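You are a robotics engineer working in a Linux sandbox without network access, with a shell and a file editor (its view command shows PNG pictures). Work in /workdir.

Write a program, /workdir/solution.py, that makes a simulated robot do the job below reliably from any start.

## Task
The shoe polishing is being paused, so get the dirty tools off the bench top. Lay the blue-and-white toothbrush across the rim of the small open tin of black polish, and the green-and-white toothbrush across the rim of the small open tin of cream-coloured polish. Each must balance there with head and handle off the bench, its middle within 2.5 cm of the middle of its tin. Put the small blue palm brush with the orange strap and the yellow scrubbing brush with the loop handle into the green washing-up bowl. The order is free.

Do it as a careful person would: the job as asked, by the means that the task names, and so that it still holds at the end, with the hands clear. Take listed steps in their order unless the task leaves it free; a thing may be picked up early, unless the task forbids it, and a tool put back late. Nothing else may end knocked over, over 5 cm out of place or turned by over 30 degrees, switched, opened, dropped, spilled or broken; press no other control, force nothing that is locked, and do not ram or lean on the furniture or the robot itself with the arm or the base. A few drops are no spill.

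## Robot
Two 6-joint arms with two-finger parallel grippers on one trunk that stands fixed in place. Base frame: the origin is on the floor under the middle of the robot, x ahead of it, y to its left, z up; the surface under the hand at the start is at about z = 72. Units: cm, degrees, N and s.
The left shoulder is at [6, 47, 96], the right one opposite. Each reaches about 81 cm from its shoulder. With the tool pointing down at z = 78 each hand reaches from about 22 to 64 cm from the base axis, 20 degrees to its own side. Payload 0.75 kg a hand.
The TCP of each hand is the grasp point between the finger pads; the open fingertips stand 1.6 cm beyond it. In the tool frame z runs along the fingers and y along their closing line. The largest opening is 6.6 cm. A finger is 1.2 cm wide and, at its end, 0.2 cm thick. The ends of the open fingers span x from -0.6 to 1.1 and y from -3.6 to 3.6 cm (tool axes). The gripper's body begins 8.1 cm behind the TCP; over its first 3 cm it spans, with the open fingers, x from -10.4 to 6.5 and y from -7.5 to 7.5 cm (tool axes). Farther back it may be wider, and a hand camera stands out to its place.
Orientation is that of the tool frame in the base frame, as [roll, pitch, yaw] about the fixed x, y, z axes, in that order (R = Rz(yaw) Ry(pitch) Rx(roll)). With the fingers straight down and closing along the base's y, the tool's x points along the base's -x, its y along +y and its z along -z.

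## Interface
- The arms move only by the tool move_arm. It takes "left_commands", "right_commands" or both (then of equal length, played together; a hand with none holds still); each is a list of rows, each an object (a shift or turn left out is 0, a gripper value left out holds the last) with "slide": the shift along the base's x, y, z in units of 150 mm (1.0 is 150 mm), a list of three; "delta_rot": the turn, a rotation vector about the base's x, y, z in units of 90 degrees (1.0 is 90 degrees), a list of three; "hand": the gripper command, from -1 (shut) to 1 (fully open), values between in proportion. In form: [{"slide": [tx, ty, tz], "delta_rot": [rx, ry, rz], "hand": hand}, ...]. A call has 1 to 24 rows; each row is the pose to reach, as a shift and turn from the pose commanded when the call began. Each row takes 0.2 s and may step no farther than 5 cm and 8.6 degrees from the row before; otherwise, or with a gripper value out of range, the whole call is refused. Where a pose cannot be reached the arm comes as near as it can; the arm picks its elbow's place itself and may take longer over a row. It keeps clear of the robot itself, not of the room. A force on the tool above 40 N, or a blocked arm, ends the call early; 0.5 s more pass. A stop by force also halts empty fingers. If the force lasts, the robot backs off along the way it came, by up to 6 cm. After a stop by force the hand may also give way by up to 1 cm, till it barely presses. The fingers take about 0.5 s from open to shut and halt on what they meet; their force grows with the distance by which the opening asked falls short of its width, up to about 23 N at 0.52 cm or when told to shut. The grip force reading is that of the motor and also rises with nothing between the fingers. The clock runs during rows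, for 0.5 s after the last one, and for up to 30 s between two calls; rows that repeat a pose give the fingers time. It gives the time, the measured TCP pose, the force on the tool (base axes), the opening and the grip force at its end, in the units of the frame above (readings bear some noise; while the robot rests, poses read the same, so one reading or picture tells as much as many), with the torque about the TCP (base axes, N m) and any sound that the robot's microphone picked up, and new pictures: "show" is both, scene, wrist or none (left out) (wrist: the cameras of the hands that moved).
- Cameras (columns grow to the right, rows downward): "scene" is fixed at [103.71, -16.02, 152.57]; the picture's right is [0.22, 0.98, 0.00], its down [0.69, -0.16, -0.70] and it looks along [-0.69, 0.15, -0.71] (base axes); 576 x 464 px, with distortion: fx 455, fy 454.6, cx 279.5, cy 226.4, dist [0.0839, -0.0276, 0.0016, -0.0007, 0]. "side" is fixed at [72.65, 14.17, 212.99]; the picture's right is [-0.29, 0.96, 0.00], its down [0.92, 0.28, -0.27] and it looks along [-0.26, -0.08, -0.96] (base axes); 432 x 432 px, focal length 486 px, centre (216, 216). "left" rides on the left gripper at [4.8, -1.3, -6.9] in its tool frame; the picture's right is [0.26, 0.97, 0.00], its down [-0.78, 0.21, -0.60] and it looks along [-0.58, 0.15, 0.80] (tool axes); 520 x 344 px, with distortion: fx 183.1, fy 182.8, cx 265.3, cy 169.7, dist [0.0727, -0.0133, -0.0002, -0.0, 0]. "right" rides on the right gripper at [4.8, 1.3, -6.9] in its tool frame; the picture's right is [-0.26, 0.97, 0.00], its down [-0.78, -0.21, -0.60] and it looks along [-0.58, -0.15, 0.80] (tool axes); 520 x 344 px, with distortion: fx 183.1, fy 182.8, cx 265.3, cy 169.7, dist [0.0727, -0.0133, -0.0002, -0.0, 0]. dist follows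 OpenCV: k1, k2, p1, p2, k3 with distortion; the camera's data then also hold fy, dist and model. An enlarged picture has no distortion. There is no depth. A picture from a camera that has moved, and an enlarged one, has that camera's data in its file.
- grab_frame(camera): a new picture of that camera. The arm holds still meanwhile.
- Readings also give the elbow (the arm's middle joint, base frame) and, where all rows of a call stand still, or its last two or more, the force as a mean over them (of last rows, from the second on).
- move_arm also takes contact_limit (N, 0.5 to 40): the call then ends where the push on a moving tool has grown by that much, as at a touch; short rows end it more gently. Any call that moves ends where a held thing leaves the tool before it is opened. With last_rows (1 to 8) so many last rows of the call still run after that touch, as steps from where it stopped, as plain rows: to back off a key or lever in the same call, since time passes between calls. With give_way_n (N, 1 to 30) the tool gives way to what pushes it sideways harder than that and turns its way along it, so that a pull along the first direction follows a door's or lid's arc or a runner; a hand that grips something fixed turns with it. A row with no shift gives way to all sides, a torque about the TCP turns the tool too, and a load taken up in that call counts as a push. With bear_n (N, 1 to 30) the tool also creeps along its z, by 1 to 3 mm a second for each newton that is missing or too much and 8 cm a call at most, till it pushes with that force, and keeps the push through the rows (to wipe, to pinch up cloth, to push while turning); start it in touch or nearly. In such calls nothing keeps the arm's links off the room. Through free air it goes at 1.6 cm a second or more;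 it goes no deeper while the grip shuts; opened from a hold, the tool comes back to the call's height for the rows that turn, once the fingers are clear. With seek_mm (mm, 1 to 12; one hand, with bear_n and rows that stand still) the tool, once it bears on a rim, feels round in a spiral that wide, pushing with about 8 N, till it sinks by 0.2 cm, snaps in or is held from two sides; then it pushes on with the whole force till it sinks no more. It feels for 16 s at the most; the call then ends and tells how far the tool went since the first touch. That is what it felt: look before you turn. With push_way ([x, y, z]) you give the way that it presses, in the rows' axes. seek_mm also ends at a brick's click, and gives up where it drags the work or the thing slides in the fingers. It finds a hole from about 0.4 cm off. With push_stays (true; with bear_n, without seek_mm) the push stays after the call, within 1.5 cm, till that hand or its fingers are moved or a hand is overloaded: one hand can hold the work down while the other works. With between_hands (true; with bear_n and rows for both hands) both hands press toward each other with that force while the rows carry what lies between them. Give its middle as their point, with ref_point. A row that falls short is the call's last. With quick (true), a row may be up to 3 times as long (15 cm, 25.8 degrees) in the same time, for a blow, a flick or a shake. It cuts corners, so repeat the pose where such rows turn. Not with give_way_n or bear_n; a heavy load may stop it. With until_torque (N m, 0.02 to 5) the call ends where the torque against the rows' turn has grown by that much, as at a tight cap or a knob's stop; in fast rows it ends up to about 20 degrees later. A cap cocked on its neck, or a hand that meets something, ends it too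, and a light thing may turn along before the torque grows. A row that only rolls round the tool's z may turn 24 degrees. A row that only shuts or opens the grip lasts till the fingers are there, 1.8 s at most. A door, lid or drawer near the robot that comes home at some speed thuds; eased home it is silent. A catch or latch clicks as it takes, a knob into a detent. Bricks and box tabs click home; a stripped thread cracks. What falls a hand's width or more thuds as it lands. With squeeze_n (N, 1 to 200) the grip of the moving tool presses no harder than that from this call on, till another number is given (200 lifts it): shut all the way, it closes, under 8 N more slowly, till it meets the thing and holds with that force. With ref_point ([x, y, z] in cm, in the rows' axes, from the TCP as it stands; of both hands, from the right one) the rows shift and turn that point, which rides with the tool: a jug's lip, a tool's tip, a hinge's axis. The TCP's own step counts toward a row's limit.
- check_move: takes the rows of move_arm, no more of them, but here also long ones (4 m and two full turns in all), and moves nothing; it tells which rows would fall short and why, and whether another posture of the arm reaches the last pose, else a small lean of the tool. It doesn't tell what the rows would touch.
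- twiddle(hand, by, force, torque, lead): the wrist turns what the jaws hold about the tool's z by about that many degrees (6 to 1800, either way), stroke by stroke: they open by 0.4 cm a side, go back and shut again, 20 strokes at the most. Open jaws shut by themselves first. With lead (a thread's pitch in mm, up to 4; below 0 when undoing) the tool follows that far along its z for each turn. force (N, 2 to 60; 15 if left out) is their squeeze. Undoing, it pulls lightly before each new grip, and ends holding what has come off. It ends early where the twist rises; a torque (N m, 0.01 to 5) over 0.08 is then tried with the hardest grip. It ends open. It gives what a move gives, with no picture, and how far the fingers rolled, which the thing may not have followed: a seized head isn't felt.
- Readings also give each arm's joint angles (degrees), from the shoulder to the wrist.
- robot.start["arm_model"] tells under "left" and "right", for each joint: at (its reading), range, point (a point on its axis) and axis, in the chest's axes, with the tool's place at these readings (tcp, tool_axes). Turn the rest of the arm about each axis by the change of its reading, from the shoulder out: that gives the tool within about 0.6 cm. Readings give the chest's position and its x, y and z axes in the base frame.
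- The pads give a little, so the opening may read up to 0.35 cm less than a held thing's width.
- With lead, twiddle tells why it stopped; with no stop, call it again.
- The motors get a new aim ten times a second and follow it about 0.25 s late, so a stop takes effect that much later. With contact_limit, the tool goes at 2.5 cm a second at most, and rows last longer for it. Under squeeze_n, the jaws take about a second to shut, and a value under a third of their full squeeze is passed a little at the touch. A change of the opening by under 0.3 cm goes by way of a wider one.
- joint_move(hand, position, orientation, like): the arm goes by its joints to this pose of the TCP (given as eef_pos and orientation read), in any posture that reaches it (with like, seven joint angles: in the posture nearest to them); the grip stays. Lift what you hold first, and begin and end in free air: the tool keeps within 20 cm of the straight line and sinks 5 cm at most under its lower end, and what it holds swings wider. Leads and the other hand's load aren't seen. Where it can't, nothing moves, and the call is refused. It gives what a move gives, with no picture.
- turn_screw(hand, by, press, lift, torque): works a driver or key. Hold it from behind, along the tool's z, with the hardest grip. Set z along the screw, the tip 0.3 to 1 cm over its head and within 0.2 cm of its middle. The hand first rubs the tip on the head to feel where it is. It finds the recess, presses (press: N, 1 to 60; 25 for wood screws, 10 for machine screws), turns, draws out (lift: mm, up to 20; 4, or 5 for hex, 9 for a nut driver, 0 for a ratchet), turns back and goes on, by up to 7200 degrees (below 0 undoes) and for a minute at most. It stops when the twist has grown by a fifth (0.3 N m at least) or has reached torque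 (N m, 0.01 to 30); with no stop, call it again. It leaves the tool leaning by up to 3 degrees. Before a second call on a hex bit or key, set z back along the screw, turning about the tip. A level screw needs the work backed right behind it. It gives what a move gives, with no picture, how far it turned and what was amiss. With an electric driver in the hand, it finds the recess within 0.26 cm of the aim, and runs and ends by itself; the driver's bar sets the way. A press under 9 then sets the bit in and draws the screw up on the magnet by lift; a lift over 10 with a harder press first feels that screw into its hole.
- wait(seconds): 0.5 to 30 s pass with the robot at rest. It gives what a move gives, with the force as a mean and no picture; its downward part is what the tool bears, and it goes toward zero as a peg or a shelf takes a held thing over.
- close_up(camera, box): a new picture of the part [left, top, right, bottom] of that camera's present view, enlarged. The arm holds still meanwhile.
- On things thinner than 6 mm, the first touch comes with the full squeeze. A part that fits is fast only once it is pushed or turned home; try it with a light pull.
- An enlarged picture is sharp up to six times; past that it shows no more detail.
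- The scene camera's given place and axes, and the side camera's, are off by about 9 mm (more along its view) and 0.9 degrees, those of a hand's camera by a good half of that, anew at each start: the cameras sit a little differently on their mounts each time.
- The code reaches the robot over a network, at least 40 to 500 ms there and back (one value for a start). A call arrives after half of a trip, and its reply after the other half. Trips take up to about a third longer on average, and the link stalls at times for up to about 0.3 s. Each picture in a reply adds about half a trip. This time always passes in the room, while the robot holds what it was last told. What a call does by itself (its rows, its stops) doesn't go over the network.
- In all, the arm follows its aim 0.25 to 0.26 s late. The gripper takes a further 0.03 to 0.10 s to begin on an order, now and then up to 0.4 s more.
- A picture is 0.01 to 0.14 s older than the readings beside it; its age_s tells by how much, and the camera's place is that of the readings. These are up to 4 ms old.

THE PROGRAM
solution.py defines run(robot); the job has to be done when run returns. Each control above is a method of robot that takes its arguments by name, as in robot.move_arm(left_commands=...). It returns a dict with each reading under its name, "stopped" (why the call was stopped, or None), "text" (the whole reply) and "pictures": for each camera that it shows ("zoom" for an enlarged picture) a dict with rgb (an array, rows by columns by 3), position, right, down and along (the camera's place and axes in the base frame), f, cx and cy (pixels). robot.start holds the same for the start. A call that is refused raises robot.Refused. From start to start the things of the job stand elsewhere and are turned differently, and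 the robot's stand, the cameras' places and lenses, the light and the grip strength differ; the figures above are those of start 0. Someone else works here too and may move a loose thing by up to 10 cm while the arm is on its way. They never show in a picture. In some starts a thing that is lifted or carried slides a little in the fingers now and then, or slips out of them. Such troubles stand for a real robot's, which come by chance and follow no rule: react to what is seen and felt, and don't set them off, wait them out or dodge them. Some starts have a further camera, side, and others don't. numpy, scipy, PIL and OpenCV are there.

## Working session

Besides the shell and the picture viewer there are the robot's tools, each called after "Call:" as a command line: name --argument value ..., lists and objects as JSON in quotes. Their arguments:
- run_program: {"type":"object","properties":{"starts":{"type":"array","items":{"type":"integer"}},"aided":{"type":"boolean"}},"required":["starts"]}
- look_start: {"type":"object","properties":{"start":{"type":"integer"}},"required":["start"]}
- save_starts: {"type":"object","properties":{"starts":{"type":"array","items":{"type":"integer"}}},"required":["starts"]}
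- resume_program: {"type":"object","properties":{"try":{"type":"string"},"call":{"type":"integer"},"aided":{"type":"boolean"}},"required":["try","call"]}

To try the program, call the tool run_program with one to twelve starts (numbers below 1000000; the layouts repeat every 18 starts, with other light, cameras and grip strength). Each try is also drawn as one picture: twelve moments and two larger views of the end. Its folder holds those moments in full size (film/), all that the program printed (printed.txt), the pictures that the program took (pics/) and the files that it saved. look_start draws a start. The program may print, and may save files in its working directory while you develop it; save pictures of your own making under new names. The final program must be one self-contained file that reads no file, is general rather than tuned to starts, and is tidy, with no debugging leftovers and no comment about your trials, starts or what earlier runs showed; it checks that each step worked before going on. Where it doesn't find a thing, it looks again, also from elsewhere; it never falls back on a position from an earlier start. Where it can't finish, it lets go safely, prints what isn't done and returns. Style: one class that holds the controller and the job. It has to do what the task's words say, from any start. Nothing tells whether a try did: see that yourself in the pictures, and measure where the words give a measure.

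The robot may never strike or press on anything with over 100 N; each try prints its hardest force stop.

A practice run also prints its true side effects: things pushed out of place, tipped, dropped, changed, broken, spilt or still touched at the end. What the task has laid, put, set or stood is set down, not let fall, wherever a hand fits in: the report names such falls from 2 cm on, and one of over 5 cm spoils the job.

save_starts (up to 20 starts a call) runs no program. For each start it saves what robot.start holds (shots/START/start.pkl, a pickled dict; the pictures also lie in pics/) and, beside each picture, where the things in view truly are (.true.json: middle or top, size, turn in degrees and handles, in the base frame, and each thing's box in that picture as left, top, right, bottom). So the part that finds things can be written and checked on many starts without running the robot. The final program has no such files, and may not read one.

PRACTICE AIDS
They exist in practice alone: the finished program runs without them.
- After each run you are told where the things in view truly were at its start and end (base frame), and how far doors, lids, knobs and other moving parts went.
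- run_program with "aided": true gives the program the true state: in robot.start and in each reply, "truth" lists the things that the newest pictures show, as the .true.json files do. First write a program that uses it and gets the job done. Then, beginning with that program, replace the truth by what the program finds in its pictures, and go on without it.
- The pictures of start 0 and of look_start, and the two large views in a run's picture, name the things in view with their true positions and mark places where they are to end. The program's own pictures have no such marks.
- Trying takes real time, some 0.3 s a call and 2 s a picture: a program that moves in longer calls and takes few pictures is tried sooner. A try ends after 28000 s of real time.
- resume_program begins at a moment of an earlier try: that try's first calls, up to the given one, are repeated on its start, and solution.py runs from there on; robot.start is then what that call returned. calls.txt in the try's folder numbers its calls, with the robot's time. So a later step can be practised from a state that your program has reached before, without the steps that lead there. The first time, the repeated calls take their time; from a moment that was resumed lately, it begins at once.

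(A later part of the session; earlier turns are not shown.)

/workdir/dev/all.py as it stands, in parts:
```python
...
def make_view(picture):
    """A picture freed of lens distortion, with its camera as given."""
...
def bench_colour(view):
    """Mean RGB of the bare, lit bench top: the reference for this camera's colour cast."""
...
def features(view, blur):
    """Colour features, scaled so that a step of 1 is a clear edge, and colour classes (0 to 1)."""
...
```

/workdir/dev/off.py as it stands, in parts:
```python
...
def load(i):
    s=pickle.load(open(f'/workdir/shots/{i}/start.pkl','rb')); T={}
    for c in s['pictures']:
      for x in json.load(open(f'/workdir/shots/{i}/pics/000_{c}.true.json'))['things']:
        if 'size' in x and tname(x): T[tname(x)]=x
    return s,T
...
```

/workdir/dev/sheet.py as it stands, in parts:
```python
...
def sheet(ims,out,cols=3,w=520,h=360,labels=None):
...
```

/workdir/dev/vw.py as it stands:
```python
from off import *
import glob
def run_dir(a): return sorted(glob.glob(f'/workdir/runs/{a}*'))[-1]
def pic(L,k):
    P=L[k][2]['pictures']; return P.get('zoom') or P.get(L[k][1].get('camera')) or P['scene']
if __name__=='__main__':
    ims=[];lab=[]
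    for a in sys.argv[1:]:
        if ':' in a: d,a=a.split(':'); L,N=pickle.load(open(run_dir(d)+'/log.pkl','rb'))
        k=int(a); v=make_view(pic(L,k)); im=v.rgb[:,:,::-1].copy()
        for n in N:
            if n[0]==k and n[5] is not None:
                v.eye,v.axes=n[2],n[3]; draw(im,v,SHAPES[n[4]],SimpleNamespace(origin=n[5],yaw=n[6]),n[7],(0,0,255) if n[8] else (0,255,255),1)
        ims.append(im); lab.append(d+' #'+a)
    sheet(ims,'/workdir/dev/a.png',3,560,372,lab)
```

View /workdir/dev/a.png

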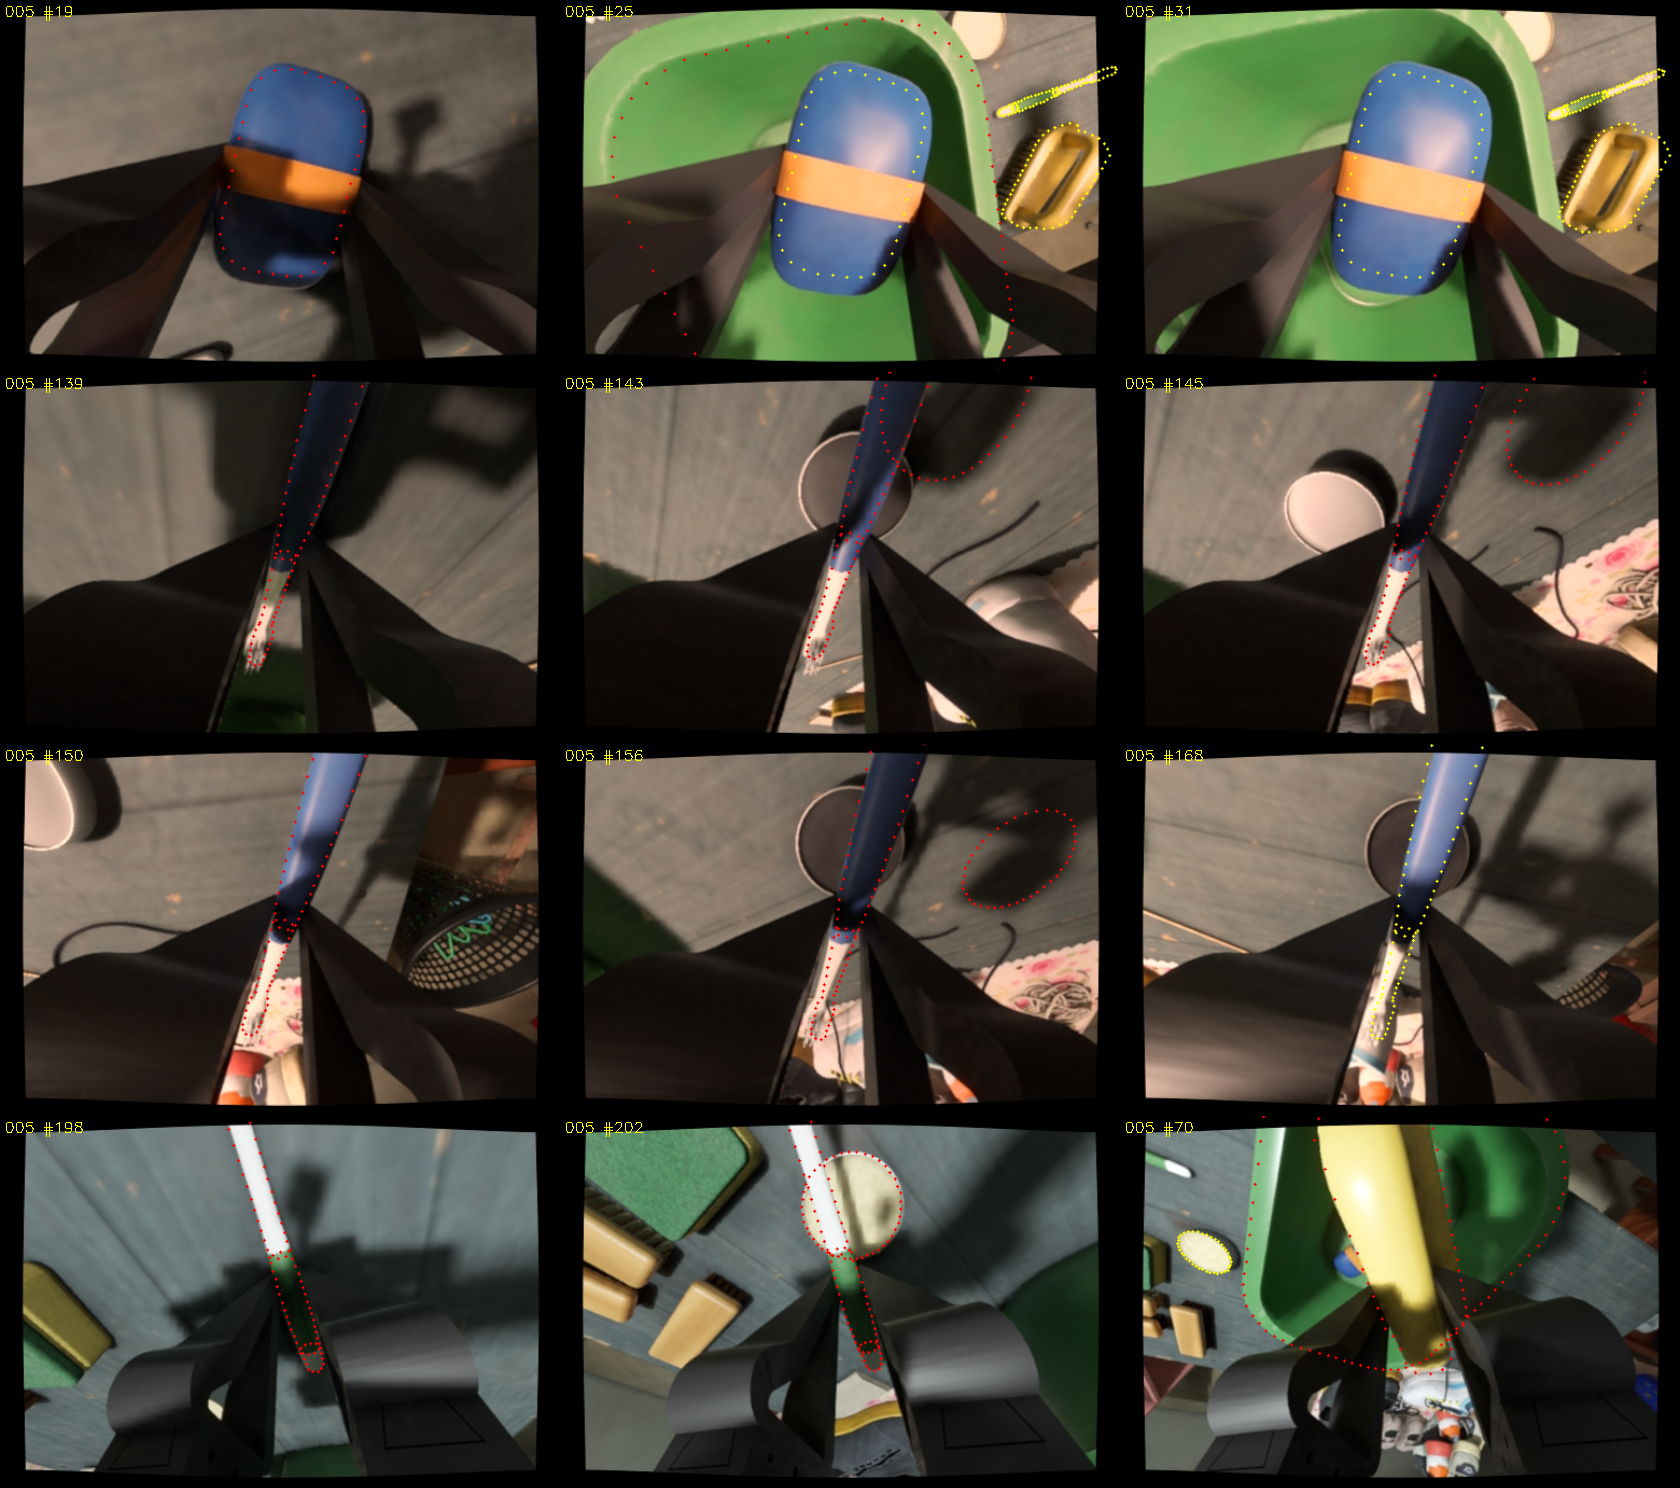

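```bash
cd /workdir/dev; cat > t17.py <<'E'
from vw import *
L,N=pickle.load(open(run_dir('005')+'/log.pkl','rb')); ims=[]
for k in (143,145,150,156,168,182,151,90):
    cam=L[k][1]['camera']; v=make_view(pic(L,k)); v.white=bench_colour(make_view(L[0][2]['pictures'][cam])); e,c=features(v,1.2)
    ims+= [v.rgb[:,:,::-1].copy(),cv2.cvtColor(np.clip(e['neutral']*35+100,0,255).astype('u1'),cv2.COLOR_GRAY2BGR)]
sheet(ims,'a.png',4,440,292)
E
python3 t17.py
```

```text
(no output)
```

View /workdir/dev/a.png

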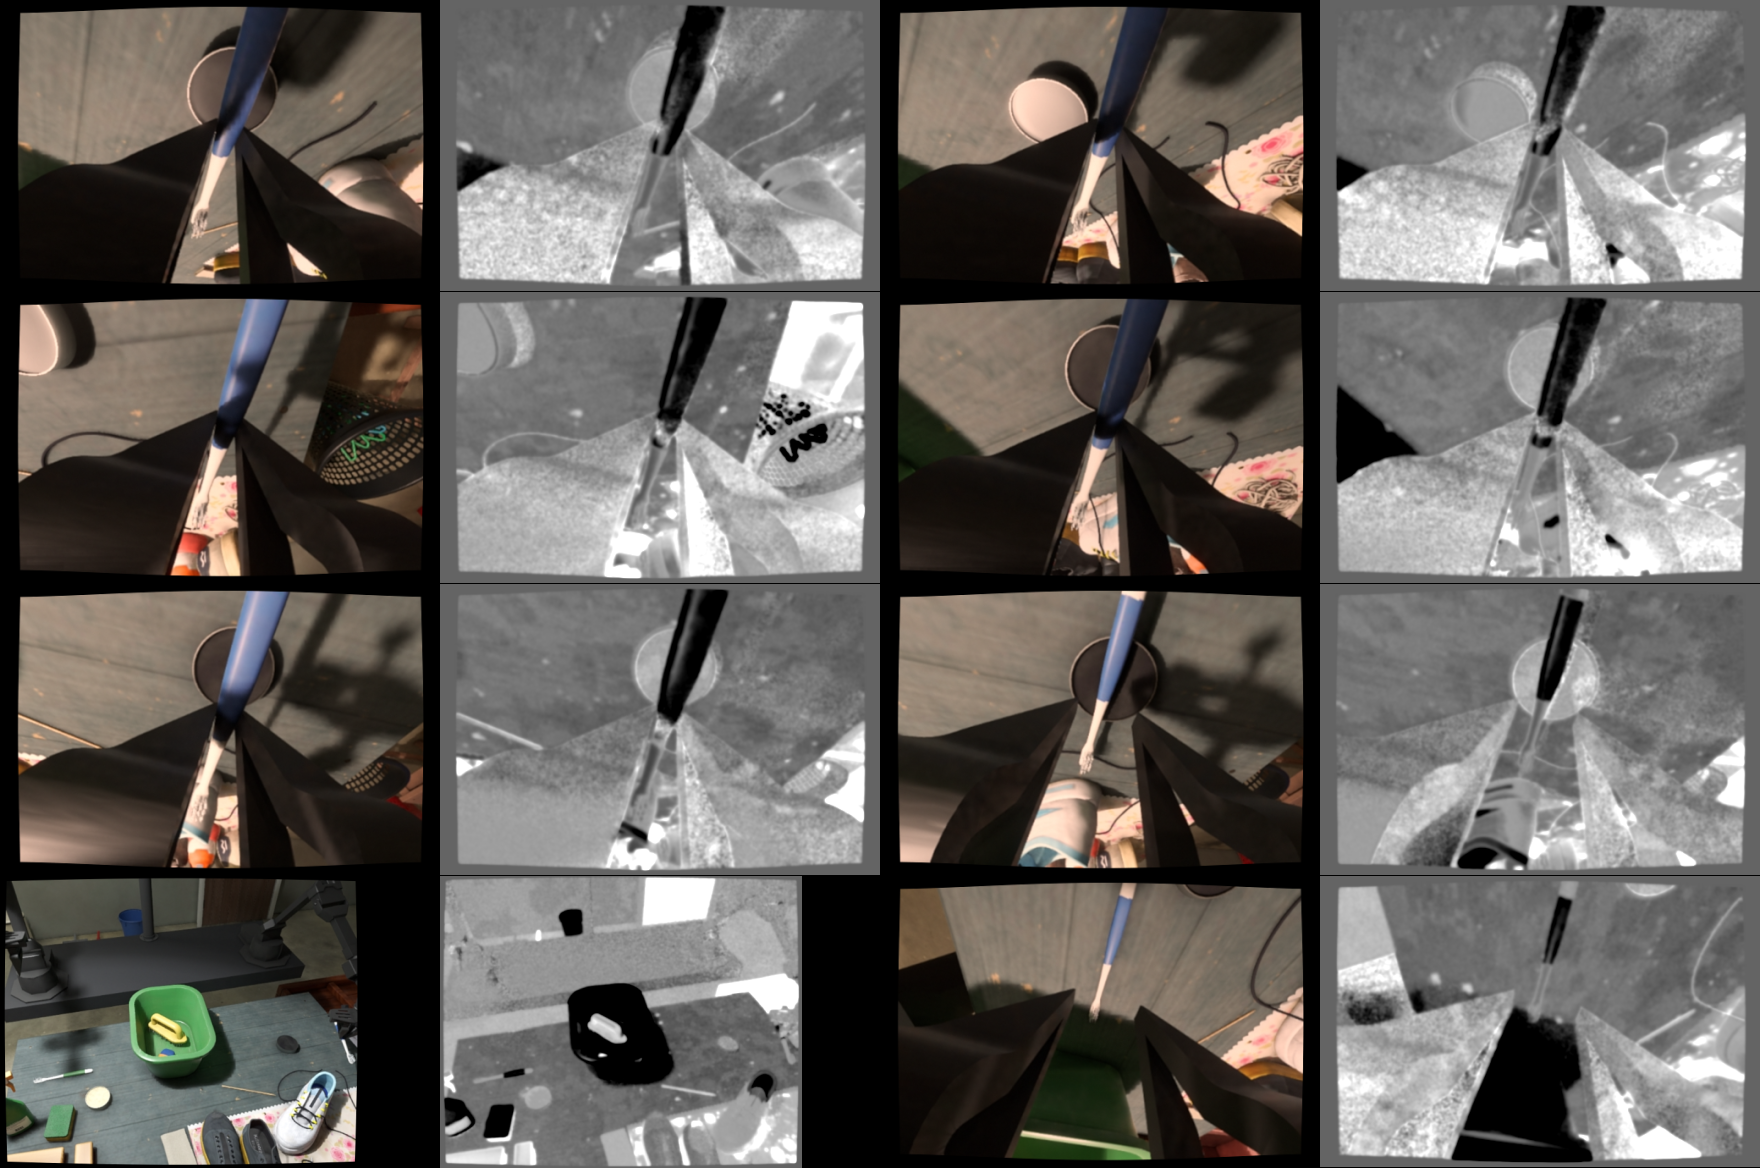

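```bash
cd /workdir; wc -l src/*.py dev/z_debug.py; cat src/a_head.py src/b_geom.py src/c_models.py
```

```text
   17 src/a_head.py
   65 src/b_geom.py
   69 src/c_models.py
  229 src/d_vision.py
  111 src/e_plan.py
  695 src/f_job.py
   55 dev/z_debug.py
 1241 total
"""Clears a shoe-polishing bench: two brushes into the bowl, two toothbrushes onto their tins.

Things are found by matching the outlines of simple 3D shapes to colour contrast. A Kalman
filter keeps their places together with the errors of the cameras and of the arms' readings.
Grasp and set-down poses are chosen together, for reach and for clearance. Units: cm, degrees.
"""
from types import SimpleNamespace

import cv2
import numpy as np
from scipy.spatial.transform import Rotation

BENCH = 72.0            # height of the bench top
EDGE = 21.0             # its near edge
UP = np.array([0.0, 0.0, 1.0])
SIDE = {"left": 1, "right": -1}


# ------------------------------------------------------------------ geometry

def unit(v):
    return v / np.maximum(np.linalg.norm(v, axis=-1, keepdims=True), 1e-9)


def wrap(angle, period=360.0):
    return (angle + period / 2) % period - period / 2


def rotation(vector):
    """Matrix (or matrices) of a rotation vector in degrees."""
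    return Rotation.from_rotvec(vector, degrees=True).as_matrix()


def rotvec(matrix):
    return Rotation.from_matrix(matrix).as_rotvec(degrees=True)


def about(axis, angle):
    """Rotation about the x (0), y (1) or z (2) axis by an angle or by each of several."""
    return rotation(np.multiply.outer(angle, np.eye(3)[axis]))


def heading(vector):
    return np.degrees(np.arctan2(vector[..., 1], vector[..., 0]))


def apply(axes, points):
    """Each of several rotations applied to one point or to each of several."""
    return axes @ points if points.ndim == 1 else points @ np.swapaxes(axes, -1, -2)


def grid(*axes):
    return np.stack(np.meshgrid(*axes, indexing="ij"), -1).reshape(-1, len(axes))


def span(half, step):
    n = int(half / step + 1e-6)
    return np.arange(-n, n + 1) * step


def ramp(x, low, high):
    return np.clip((x - low) / (high - low), 0, 1)


def rounded_box(half_x, half_y, radius, z):
    """Outline of a level rectangle with round corners."""
    a = np.radians(np.arange(7.5, 360, 15))
    c, s = np.cos(a), np.sin(a)
    return np.c_[np.sign(c) * (half_x - radius) + radius * c,
                 np.sign(s) * (half_y - radius) + radius * s, np.full(len(a), z)]


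def rod(*sections):
    """Convex body along x from its elliptic sections (x, half width, z, half height)."""
    a = np.radians(np.arange(0, 360, 30))
    return np.vstack([np.c_[np.full(len(a), x), w * np.cos(a), z + h * np.sin(a)]
                      for x, w, z, h in sections])


def mirrored(*points):
    return np.array([(x, s * y, z) for x, y, z in points for s in (1, -1)], float)


# ------------------------------------------------------------------ the things
# A shape's origin is the middle of its foot, x is along it.
#   parts   convex bodies, each with the colour features in which it stands out
#   spot    a point sure to have the shape's main colour
#   level   the height at which its outline mostly runs
#   period  the turn after which it looks the same (0: round)
#   step    the search step; depth: how far from the outline colours are compared
#   slabs   its bulk, as upright prisms (half length, half width, corner radius, height)
#   grip    where the pads meet it, how far the fingertips go past that, the opening, its width

def shape(parts, spot, colour, level, period, step, depth, slabs, grip=None, marks=(), doubt=.12):
    body = parts[0][0]
    core = np.vstack([body.mean(0) + k * (body - body.mean(0)) for k in (.3, .55, .8)])
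    return SimpleNamespace(parts=parts, spot=np.array(spot, float), colour=colour, level=level, period=period,
                           step=step, depth=depth, slabs=slabs, grip=grip, top=max(slab[3] for slab in slabs),
                           marks=[(core, colour), *marks] if colour else [], doubt=doubt)


def grip(point, past, opening, width):
    return SimpleNamespace(point=np.array(point, float), past=past, opening=opening, width=width)


def toothbrush(colour):
    handle = rod((-6.9, .66, .45, .45), (-4.5, .73, .45, .45), (-2, .65, .45, .42), (0, .5, .42, .35))
    butt = rod((-9.5, .2, .45, .15), (-9, .58, .45, .4), (-6.9, .66, .45, .45))
    neck = rod((0, .5, .42, .35), (5.8, .35, .35, .25))
    head = rod((5.4, .35, .35, .25), (6.3, .62, .6, .55), (9.4, .55, .6, .55))
    parts = [(handle, (colour,))] + [(part, ("light",)) for part in (butt, neck, head)]
    return shape(parts, (-3.5, 0, .5), colour, .5, 360, .4, .55, [(9.5, .7, .6, 1.3)],
                 grip((-1.6, 0, .45), .45, 3.8, 1.25))


def tin(colour, kinds):
    return shape([(rounded_box(3.6, 3.6, 3.6, 1.95), kinds)], (0, 0, 1.9), colour, 1.95, 0, .5, .9,
                 [(3.7, 3.7, 3.7, 2)])


PALM_BACK = np.vstack([rounded_box(3.8, 2.2, 1.5, 1.15), rounded_box(4.1, 2.45, 1.7, 1.8),
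                       rounded_box(3.7, 2.1, 1.5, 2.45), rounded_box(2.6, 1.3, 1.2, 2.8)])
PALM_STRAP = np.array([(0, y, 2.85 - .12 * y * y) for y in np.linspace(-1.6, 1.6, 7)])
SCRUB_PLATE = mirrored(*[(x, y, z) for z in (2.6, 3.5) for x, y in
                         ((-8.1, 1.9), (-7.5, 2.5), (4.3, 3.15), (5.7, 2.7), (8.1, .4))])
SCRUB_LOOP = np.vstack([rod((-7.6, .6, 5, 1.5), (-6.8, 1.3, 5.5, 2), (5.2, 1.3, 5.4, 2), (6.4, .6, 4.6, 1.1)),
                        rod((-5.4, 1.35, 7.5, .9), (3.6, 1.35, 7.5, .9))])
BOWL_RIM = np.vstack([rounded_box(16.9, 12.9, 8, 14), rounded_box(16.5, 12.5, 7.6, 14.7)])
BOWL_FOOT = rounded_box(13, 9, 6, 0)
BOWL_MOUTH = rounded_box(15.2, 11.15, 6.2, 14.7)
BOWL_FLOOR = .5
BOTTLE = np.vstack([rounded_box(4.2, 2.5, 2.3, .5), rounded_box(4.5, 2.6, 2.4, 8.5), rounded_box(1.4, 1.4, 1.4, 14.5)])
BOTTLE_CAP = np.vstack([rounded_box(1.6, 1.6, 1.6, 15), rounded_box(1.6, 1.6, 1.6, 16.6)])

SHAPES = {
    "bowl": shape([(BOWL_RIM, ("plastic",))], (0, 0, 14.5), None, 14.5, 180, 1.2, 1.5, [(17, 13, 8, 15)], doubt=.35),
    "spray bottle": shape([(BOTTLE, ("green",)), (BOTTLE_CAP, ("orange",))], (0, 0, 11), "bottle", 8, 180, .8, 1.0,
                          [(6.5, 6.5, 6.5, 22.5)], marks=[(np.array([(0, 0, 15.4), (0, 0, 16.2)]), "orange")], doubt=1.2),
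    "scrubbing brush": shape([(SCRUB_PLATE, ("yellow",)), (SCRUB_LOOP, ("yellow",))], (-1, 0, 7.5), "yellow", 5,
                             360, .8, .9, [(8.15, 3.15, 2.2, 3.6), (7.2, 1.35, 1.2, 8.4)],
                             grip((-.5, 0, 7.5), 2.0, 6.6, 2.6), doubt=.2),
    "palm brush": shape([(PALM_BACK, ("blue", "orange"))], (2, 0, 2), "blue", 2, 180, .6, .9, [(4.1, 2.5, 1.5, 2.9)],
                        grip((0, 0, 1.8), 1.35, 6.6, 4.85), [(PALM_STRAP, "orange")]),
    "blue toothbrush": toothbrush("blue"),
    "green toothbrush": toothbrush("green"),
    "black tin": tin("black", ("neutral", "dark")),
    "cream tin": tin("cream", ("cream",)),
}
GOALS = {"palm brush": "bowl", "scrubbing brush": "bowl",
         "blue toothbrush": "black tin", "green toothbrush": "cream tin"}
```

```bash
cd /workdir; cat src/d_vision.py src/e_plan.py
```

```text
# ------------------------------------------------------------------ pictures

def make_view(picture):
    """A picture freed of lens distortion, with its camera as given."""
    rgb = np.ascontiguousarray(picture["rgb"], np.uint8)
    lens = np.array([[picture["f"], 0, picture["cx"]],
                     [0, picture.get("fy", picture["f"]), picture["cy"]], [0, 0, 1]], float)
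    known = np.ones(rgb.shape[:2], np.uint8)
    if picture.get("dist") is not None:
        dist = np.array(picture["dist"], float)
        rgb = cv2.undistort(rgb, lens, dist)
        known = (cv2.undistort(known * 255, lens, dist) > 250).astype(np.uint8)
    u, _, v = np.linalg.svd(np.array([picture[k] for k in ("right", "down", "along")], float))
    return SimpleNamespace(rgb=rgb, lens=lens, known=known, axes=u @ v,
                           eye=np.array(picture["position"], float))


def project(view, points):
    """Pixels of points; those behind the camera land far outside the picture."""
    m = (view.lens @ view.axes).astype(np.float32)
    c = (np.asarray(points, np.float32) - view.eye.astype(np.float32)) @ m.T
    return np.where(c[..., 2:] > .05, c[..., :2] / np.maximum(c[..., 2:], .05), np.float32(-1e4))


def sample(image, pixels):
    """Image values at pixels of any array shape, zero outside the picture."""
    flat = pixels.reshape(-1, 2).astype(np.float32)
    padded = np.pad(flat, ((0, -len(flat) % 1024), (0, 0))).reshape(-1, 1024, 2)
    values = cv2.remap(image, padded, None, cv2.INTER_LINEAR)
    return values.reshape((-1,) + image.shape[2:])[:len(flat)].reshape(pixels.shape[:-1] + image.shape[2:])


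def paint(mask, view, points, value, grow=0):
    """Fills the picture of a convex body into a mask."""
    depth = (points - view.eye) @ view.axes[2]
    points = points + np.maximum(.3 - depth, 0)[:, None] * view.axes[2]
    if depth.max() > .3:
        hull = cv2.convexHull(np.clip(project(view, points), -2e4, 2e4).round().astype(np.int32))
        cv2.fillConvexPoly(mask, hull, value)
        if grow:
            cv2.polylines(mask, [hull], True, value, 2 * grow + 1)


def bench_colour(view):
    """Mean RGB of the bare, lit bench top: the reference for this camera's colour cast."""
    points = grid(np.arange(24, 62, .7), np.arange(-55, 55, .7), [BENCH])
    rgb = sample(view.rgb, project(view, points)).astype(float)
    tint = np.log((rgb[:, ::2] + 6) / (rgb[:, 1:2] + 6))
    plain = (rgb.min(1) > 45) & (rgb.max(1) < 220) & (np.abs(tint).max(1) < .3)
    near = plain
    for radius in (.15, .08, .05):
        near = plain & (np.linalg.norm(tint - np.median(tint[near], 0), axis=1) < radius)
    return np.median(rgb[near], 0)


def features(view, blur):
    """Colour features, scaled so that a step of 1 is a clear edge, and colour classes (0 to 1)."""
    rgb = cv2.GaussianBlur(view.rgb.astype(np.float32), (0, 0), blur) * (100 / view.white).astype(np.float32)
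    r, g, b = np.moveaxis(np.log(rgb + 6), -1, 0)
    light = (r + g + b) / 3 - np.float32(np.log(106))
    green, blue, yellow = g - (r + b) / 2, b - (r + g) / 2, np.minimum(r, g + .1) - b
    plastic = rgb[..., 1] - (rgb[..., 0] + rgb[..., 2]) / 2
    edges = {"light": light / .25, "dark": -light / .3, "neutral": (r - g) / .06,
             "green": np.minimum(g - r, g - b + .05) / .12, "blue": blue / .2, "orange": (r - g) / .3,
             "yellow": 1.2 * np.sqrt(rgb[..., :2].min(-1)) - .7 * np.sqrt(rgb[..., 2]), "plastic": plastic / 15,
             "cream": (light + 2 * np.clip(r - b, 0, .35)) / .35}
    classes = {"green": ramp(np.minimum(g - r, g - b + .05), .04, .16),
               "bottle": ramp(g - b, .2, .45) * ramp(g - r, .05, .25),
               "blue": ramp(blue, .1, .3),
               "orange": ramp(r - g, .15, .35),
               "yellow": ramp(yellow, .15, .35) * ramp(r - g, .45, .35),
               "cream": ramp(light + 2 * np.clip(r - b, 0, .3), .1, .4) * ramp(r - b, .6, .5) * ramp(r - g, -.02, .04),
               "black": ramp(light, .05, -.15) * ramp(np.abs(r - b), .3, .2) * ramp(np.abs(green), .3, .2),
               "bench": np.maximum(ramp(np.hypot(r - g, b - g), .11, .06) * ramp(light, .55, .4), ramp(light, -.5, -.8))}
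    return edges, classes


def outline(model, origin, axes, eye):
    """Points on the visible outline of a placed shape, with their outward normals, by feature."""
    ahead = unit(origin + model.level * UP - eye)
    across = unit(np.cross(ahead, [.3, 1, .1]))
    frame = np.array([across, np.cross(ahead, across), ahead])

    def flat(points):
        c = (points - eye) @ frame.T
        return (100 * c[:, :2] / np.maximum(c[:, 2:], .5)).astype(np.float32)

    bodies = [points @ axes.T + origin for points, _ in model.parts]
    rings = [body[cv2.convexHull(flat(body), returnPoints=False)[:, 0]] for body in bodies]
    found = {}
    for ring, (_, kinds) in zip(rings, model.parts):
        closed = np.vstack([ring, ring[:1]])
        sides = np.diff(closed, axis=0)
        normals = np.cross(sides, unit(ring - eye))
        way = np.r_[0, np.cumsum(np.linalg.norm(normals, axis=1) + 1e-6)]
        count = int(way[-1] / model.step) + 1
        at = (np.arange(count) + .5) * way[-1] / count
        i = np.searchsorted(way, at) - 1
        points = closed[i] + sides[i] * ((at - way[i]) / np.diff(way)[i])[:, None]
        keep = np.ones(count, bool)
        for other, (_, other_kinds) in zip(rings, model.parts):
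            if other is not ring and other_kinds == kinds:
                polygon = flat(other)
                keep &= [cv2.pointPolygonTest(polygon, (float(u), float(v)), False) < 0 for u, v in flat(points)]
        found.setdefault(kinds, []).append(np.c_[points, unit(normals[i])][keep])
    return {kinds: np.vstack(rows) for kinds, rows in found.items()}


def match(view, maps, known, model, origin, axes, shifts, depths, thin=1):
    """Merit, edge quality and visible share of a shape's outline at each shift of its place."""
    total, seen, count = 0, 0, 0
    for kinds, rows in outline(model, origin, axes, view.eye).items():
        points, normals = rows[::thin, :3], rows[::thin, 3:]
        for depth in depths:
            inner = project(view, (points - min(depth, .7 * model.depth) * normals) + shifts[:, None])
            outer = project(view, (points + depth * normals) + shifts[:, None])
            visible = (sample(known, inner) > .99) & (sample(known, outer) > .99)
            step = np.max([sample(maps[k], inner) - sample(maps[k], outer) for k in kinds], axis=0)
            total = total + (step / np.sqrt(1 + step * step) * visible).sum(1)
            seen = seen + visible.sum(1)
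            count += len(points)
    return (total - .3 * seen) / count, total / np.maximum(seen, 1), seen / count


def locate(view, known, model, middle, radius, z=BENCH, yaws=None, lie=np.eye(3)):
    """Best match of a shape that stands at height z within a radius of a place, or None."""
    middle = np.array([middle[0], middle[1], z])
    pixel = np.linalg.norm(middle + model.level * UP - view.eye) / view.lens[0, 0]
    maps, classes = features(view, max(.7, .1 / pixel))
    known = known.astype(np.float32)
    spots = grid(*[span(radius + np.hypot(*model.spot[:2]), model.step)] * 2, [0]) + middle
    spots = spots[spots[:, 0] > min(EDGE, middle[0] - 5)]
    if model.colour:
        at = project(view, spots + (lie @ model.spot)[2] * UP)
        hidden = sample(known, at) < .99 if radius < 5 else False
        spots = spots[(sample(classes[model.colour], at) * sample(known, at) > .5) | hidden]
    if yaws is None:
        yaws = np.arange(0, model.period or 1, 7.5)
    rough = []
    for yaw in yaws:
        axes = about(2, yaw) @ lie
        origins = spots - axes @ model.spot * [1, 1, 0]
        origins = origins[np.linalg.norm(origins - middle, axis=1) <= radius]
        cells = np.floor((origins[:, :2] - middle[:2]) / 30 + .5) @ [1, 100]
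        for cell in np.unique(cells):
            group = origins[cells == cell]
            centre = group.mean(0)
            merit = match(view, maps, known, model, centre, axes, group - centre,
                          [max(model.depth, 2 * pixel)], thin=2)[0]
            rough.append((merit.max(), group[merit.argmax()], yaw))
    starts = []
    for _, origin, yaw in sorted(rough, key=lambda r: -r[0]):
        if len(starts) < 3 and all(np.linalg.norm(origin - o) > 2 or abs(wrap(yaw - y, model.period or 360)) > 25
                                   for o, y in starts):
            starts.append((origin, yaw))
    fits = [refine(view, maps, known, model, origin, yaw, lie, pixel) for origin, yaw in starts]
    for fit in fits:
        fit.colour = colour_share(view, classes, known, model, fit, lie, unseen=radius < 20)
    fits = [fit for fit in fits if fit.quality > .55 and fit.visible > .25 and fit.colour > .55]
    return max(fits, key=lambda fit: fit.merit, default=None)


def refine(view, maps, known, model, origin, yaw, lie, pixel):
    """Climbs to the nearest best match. A large shape may also seem a little nearer or farther."""
    depths = [max(.15, 1.2 * pixel), max(.6 * model.depth, 2 * pixel)]
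    z, loose = origin[2], model.step > 1
    for scale in (1, 1, .5, .5, .25, .12):
        ray = origin + model.level * UP - view.eye
        shifts = grid(*[span(2, 1) * scale * model.step * .6] * 2, [0])
        if loose:
            shifts = np.vstack([shifts + k * scale * ray for k in (0, -.02, .02)])
        best = None
        for turn in (0, -4 * scale, 4 * scale) if model.period else (0,):
            merit, quality, visible = match(view, maps, known, model, origin, about(2, yaw + turn) @ lie, shifts, depths)
            i = merit.argmax()
            if best is None or merit[i] > best.merit:
                best = SimpleNamespace(origin=origin + shifts[i], yaw=yaw + turn, merit=merit[i],
                                       quality=quality[i], visible=visible[i])
        origin, yaw = best.origin, best.yaw
    ray = origin + model.level * UP - view.eye
    best.origin = origin + ray * (z - origin[2]) / ray[2]
    return best


def colour_share(view, classes, known, model, fit, lie, unseen):
    """The least share to which the marked places of a matched shape have their colours."""
    shares = [1.0]
    for points, colour in model.marks:
        at = project(view, points @ (about(2, fit.yaw) @ lie).T + fit.origin)
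        visible = sample(known, at) > .99
        shares.append(sample(classes[colour], at)[visible].mean() if visible.any() else unseen)
    return min(shares)


# ------------------------------------------------------------------ the hand

def finger_edges(width):
    """Points and directions along the finger edges that a hand's camera sees (tool frame)."""
    points, directions = [], []
    for s in (-1, 1):
        corners = np.array([(1.52, 1.07, -1.5), (.85, -.13, 1.6), (.85, 0, 1.6), (-.22, 0, 1.6), (-1.07, 0, -3)])
        corners = (corners + [0, width / 2, 0]) * [1, s, 1]
        for i, at in ((0, np.linspace(0, .93, 20)), (2, np.linspace(.2, .8, 6)), (3, np.linspace(.05, 1, 20))):
            side = corners[i + 1] - corners[i]
            points.append(corners[i] + at[:, None] * side)
            directions.append(np.tile(s * unit(side), (len(at), 1)))
    return np.vstack(points), np.vstack(directions)


def finger_bodies(width):
    """Convex bodies (tool frame) that cover the fingers."""
    tip = [(.85, 0, 1.6), (-.25, 0, 1.6), (.85, .1, 1.6), (-1.9, 0, -7.5), (1.75, 0, -3), (1.85, 1.7, -3), (-1, 1.7, -3)]
    root = [(x, y, z) for x, z in ((1.8, -2.7), (2.8, -4.4), (3, -5.6), (2.6, -7.5), (-1.9, -7.5)) for y in (0, 2.6)]
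    return [(np.array(body) + [0, width / 2, 0]) * [1, s, 1] for body in (tip, root) for s in (-1, 1)]


def mount_error(view, tcp, axes, width):
    """Where a hand's camera truly sits, as a shift in the tool frame, from its fingers' edges."""
    edges, directions = finger_edges(width)
    best = np.zeros(3)
    for half, step, gap in ((1.8, .2, 4), (.3, .05, 2)):
        shifts = grid(*[span(half, step)] * 3) + best
        points = (edges - shifts[:, None]) @ axes.T + tcp
        at = project(view, points)
        normal = gap * unit(project(view, points + .02 * directions @ axes.T) - at)[..., ::-1] * [-1, 1]
        grey = cv2.GaussianBlur(np.log(view.rgb.mean(2, dtype=np.float32) + 12), (0, 0), gap / 2.5)
        best = shifts[np.clip(sample(grey, at + normal) - sample(grey, at - normal), -.5, .8).mean(1).argmax()]
    return best

# ------------------------------------------------------------------ reach and clearance

DOWN = np.diag([-1.0, 1.0, -1.0])
TIP = np.array([.3, 0, 1.6])
BLOCKED = 1000.0
CLUTTER_HEIGHT = 11.0


def hand_spheres(hand, width):
    """The hand's bulk in the tool frame, as spheres of the fingers and of the rest."""
    y, s = width / 2, -SIDE[hand]
    fingers = [((xa, k * (y + ya), za), (xb, k * (y + yb), zb), r) for k in (1, -1) for xa, ya, za, xb, yb, zb, r in
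               ((.3, 0, 1.1, .3, .2, 0, .5), (.2, .4, -1.3, .2, .7, -3, 1.1), (.5, 1.1, -5, .5, 1.1, -7, 2))]
    body = [((1.7, -6.2, -9.7), (1.7, 6.2, -9.7), 1.6), ((-1.7, -6.2, -9.7), (-1.7, 6.2, -9.7), 1.6),
            ((-8.9, -.6, -11.5), (-8.9, .6, -11.5), 2.6), ((-3.5, 0, -12), (-6.5, 0, -12), 1.7),
            ((5.3, 1.4 * s, -7.6), (3.5, 1.4 * s, -8.6), 1.4), ((0, 0, -13), (0, 0, -20), 3.2)]
    return beads(fingers), beads(body)


def beads(capsules):
    """Rows (x, y, z, radius) of spheres that fill capsules (end, end, radius)."""
    return np.array([(*point, r) for a, b, r in capsules for point in
                     np.linspace(a, b, 2 + int(np.linalg.norm(np.subtract(a, b)) / 2.6))])


def hull_points(model):
    """Points on the edges of a shape's bulk, in its own frame."""
    points = []
    for half_x, half_y, radius, height in model.slabs:
        ring = rounded_box(half_x, half_y, radius, 0)[1::3]
        sides = grid(span(half_x - radius, 2.5), [-half_y, half_y], [0])
        points += [np.vstack([ring, sides]) + z * UP for z in ([height] if points else [0, height])]
    return np.vstack(points)


def box_distance(points, half_x, half_y, radius):
    """Signed level distance from a rectangle with round corners."""
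    qx, qy = np.abs(points[..., 0]) - (half_x - radius), np.abs(points[..., 1]) - (half_y - radius)
    return np.hypot(np.maximum(qx, 0), np.maximum(qy, 0)) + np.minimum(np.maximum(qx, qy), 0) - radius


def prism_distance(aside, above):
    return np.hypot(np.maximum(aside, 0), np.maximum(above, 0)) + np.minimum(np.maximum(aside, above), 0)


def distance_to(thing, points):
    """Distance of points from a thing; the bowl is hollow."""
    local = (points - thing.origin.astype(np.float32)) @ about(2, thing.yaw).astype(np.float32)
    z = local[..., 2]
    if thing.name == "bowl":
        out = box_distance(local, 15.2, 11.15, 6.2)
        wall = prism_distance(np.abs(out + 2.2 - .155 * np.minimum(z, 15)) - .25, z - 15)
        lip = prism_distance(np.abs(out - .9) - .95, np.abs(z - 14.4) - .6)
        return np.minimum(wall, lip)
    return np.min([prism_distance(box_distance(local, *slab[:3]), z - slab[3]) for slab in thing.shape.slabs], axis=0)


def posture(arm, tcp, axes):
    """For tool poses: the wrist, the elbow, the last joint's angle and the margin to the arm's limits."""
    tool = axes[..., 2]
    wrist = tcp - arm.tool * tool
    span_ = wrist - arm.shoulder
    out = unit(span_ * [1, 1, 0])
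    radius, length = np.hypot(span_[..., 0], span_[..., 1]), np.linalg.norm(span_, axis=-1)
    opening = np.arccos(np.clip((arm.upper ** 2 + length ** 2 - arm.fore ** 2) / (2 * arm.upper * length), -1, 1))
    rise = np.arctan2(span_[..., 2], radius) + opening
    elbow = arm.shoulder + arm.upper * (np.cos(rise)[..., None] * out + np.sin(rise)[..., None] * UP)
    fore = unit(wrist - elbow)
    hinge = unit(np.cross(fore, tool))
    bend = np.degrees(np.arccos(np.clip((fore * tool).sum(-1), -1, 1)))
    twist = np.degrees(np.arccos(np.clip((hinge * np.cross(UP, out)).sum(-1), -1, 1)))
    roll = np.degrees(np.arctan2(-(np.cross(hinge, axes[..., 1]) * tool).sum(-1), (hinge * axes[..., 1]).sum(-1)))
    margin = np.min([arm.upper + arm.fore - .7 - length, (np.degrees(rise) - 10) / 3, radius - 14, (bend - 10) / 3,
                     (120 - bend) / 3, (100 - twist) / 6, (168 - np.abs(roll)) / 5], axis=0)
    return SimpleNamespace(wrist=wrist, elbow=elbow, roll=roll, margin=margin)


def crowding(gap, wanted):
    """Cost of a gap that is smaller than wanted."""
    return np.maximum(wanted - gap, 0) ** 2 * (1 + 2 / (np.maximum(gap, 0) + .3)) + BLOCKED * (gap < .1)


def grasps(model):
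    """Ways to hold a shape: the tool's place and axes in its frame, with a cost for leaning."""
    flip, lean, roll = grid([0, 180], span(48, 8), [0, -10, 10]).T
    axes = about(2, flip) @ about(0, roll) @ about(1, lean) @ DOWN
    tcp = model.grip.point + apply(axes, np.array([0, 0, model.grip.past]) - TIP)
    corners = TIP + grid([-.55, .55], [-model.grip.opening / 2, model.grip.opening / 2], [0])
    lowest = (tcp[:, None] + apply(axes, corners))[..., 2].min(1)
    tcp[:, 2] += np.maximum(min(model.grip.point[2] - model.grip.past, .2) - lowest, 0)
    cost = (lean / 24) ** 2 + (roll / 7) ** 2
    return [SimpleNamespace(tcp=p, axes=r, cost=c) for p, r, c in zip(tcp, axes, cost)]


def tool_pose(origin, yaw, grasp):
    """The tool's pose (or poses) when it holds a thing that stands at a place."""
    turn = about(2, yaw)
    return origin + turn @ grasp.tcp, turn @ grasp.axes


def placed(thing, points):
    return points @ (about(2, thing.yaw) @ thing.lie).T + thing.origin


def arm_of(start, hand):
    """The shoulder's place and the lengths of an arm's links."""
    model = start["arm_model"][hand]
    shoulder, elbow, wrist = np.array(model["point"], float)[1::2]
    upper, fore, tool = np.linalg.norm([elbow - shoulder, wrist - elbow, model["tcp"] - wrist], axis=1)
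    return SimpleNamespace(shoulder=shoulder + start["chest position"], upper=upper, fore=fore, tool=tool)
```

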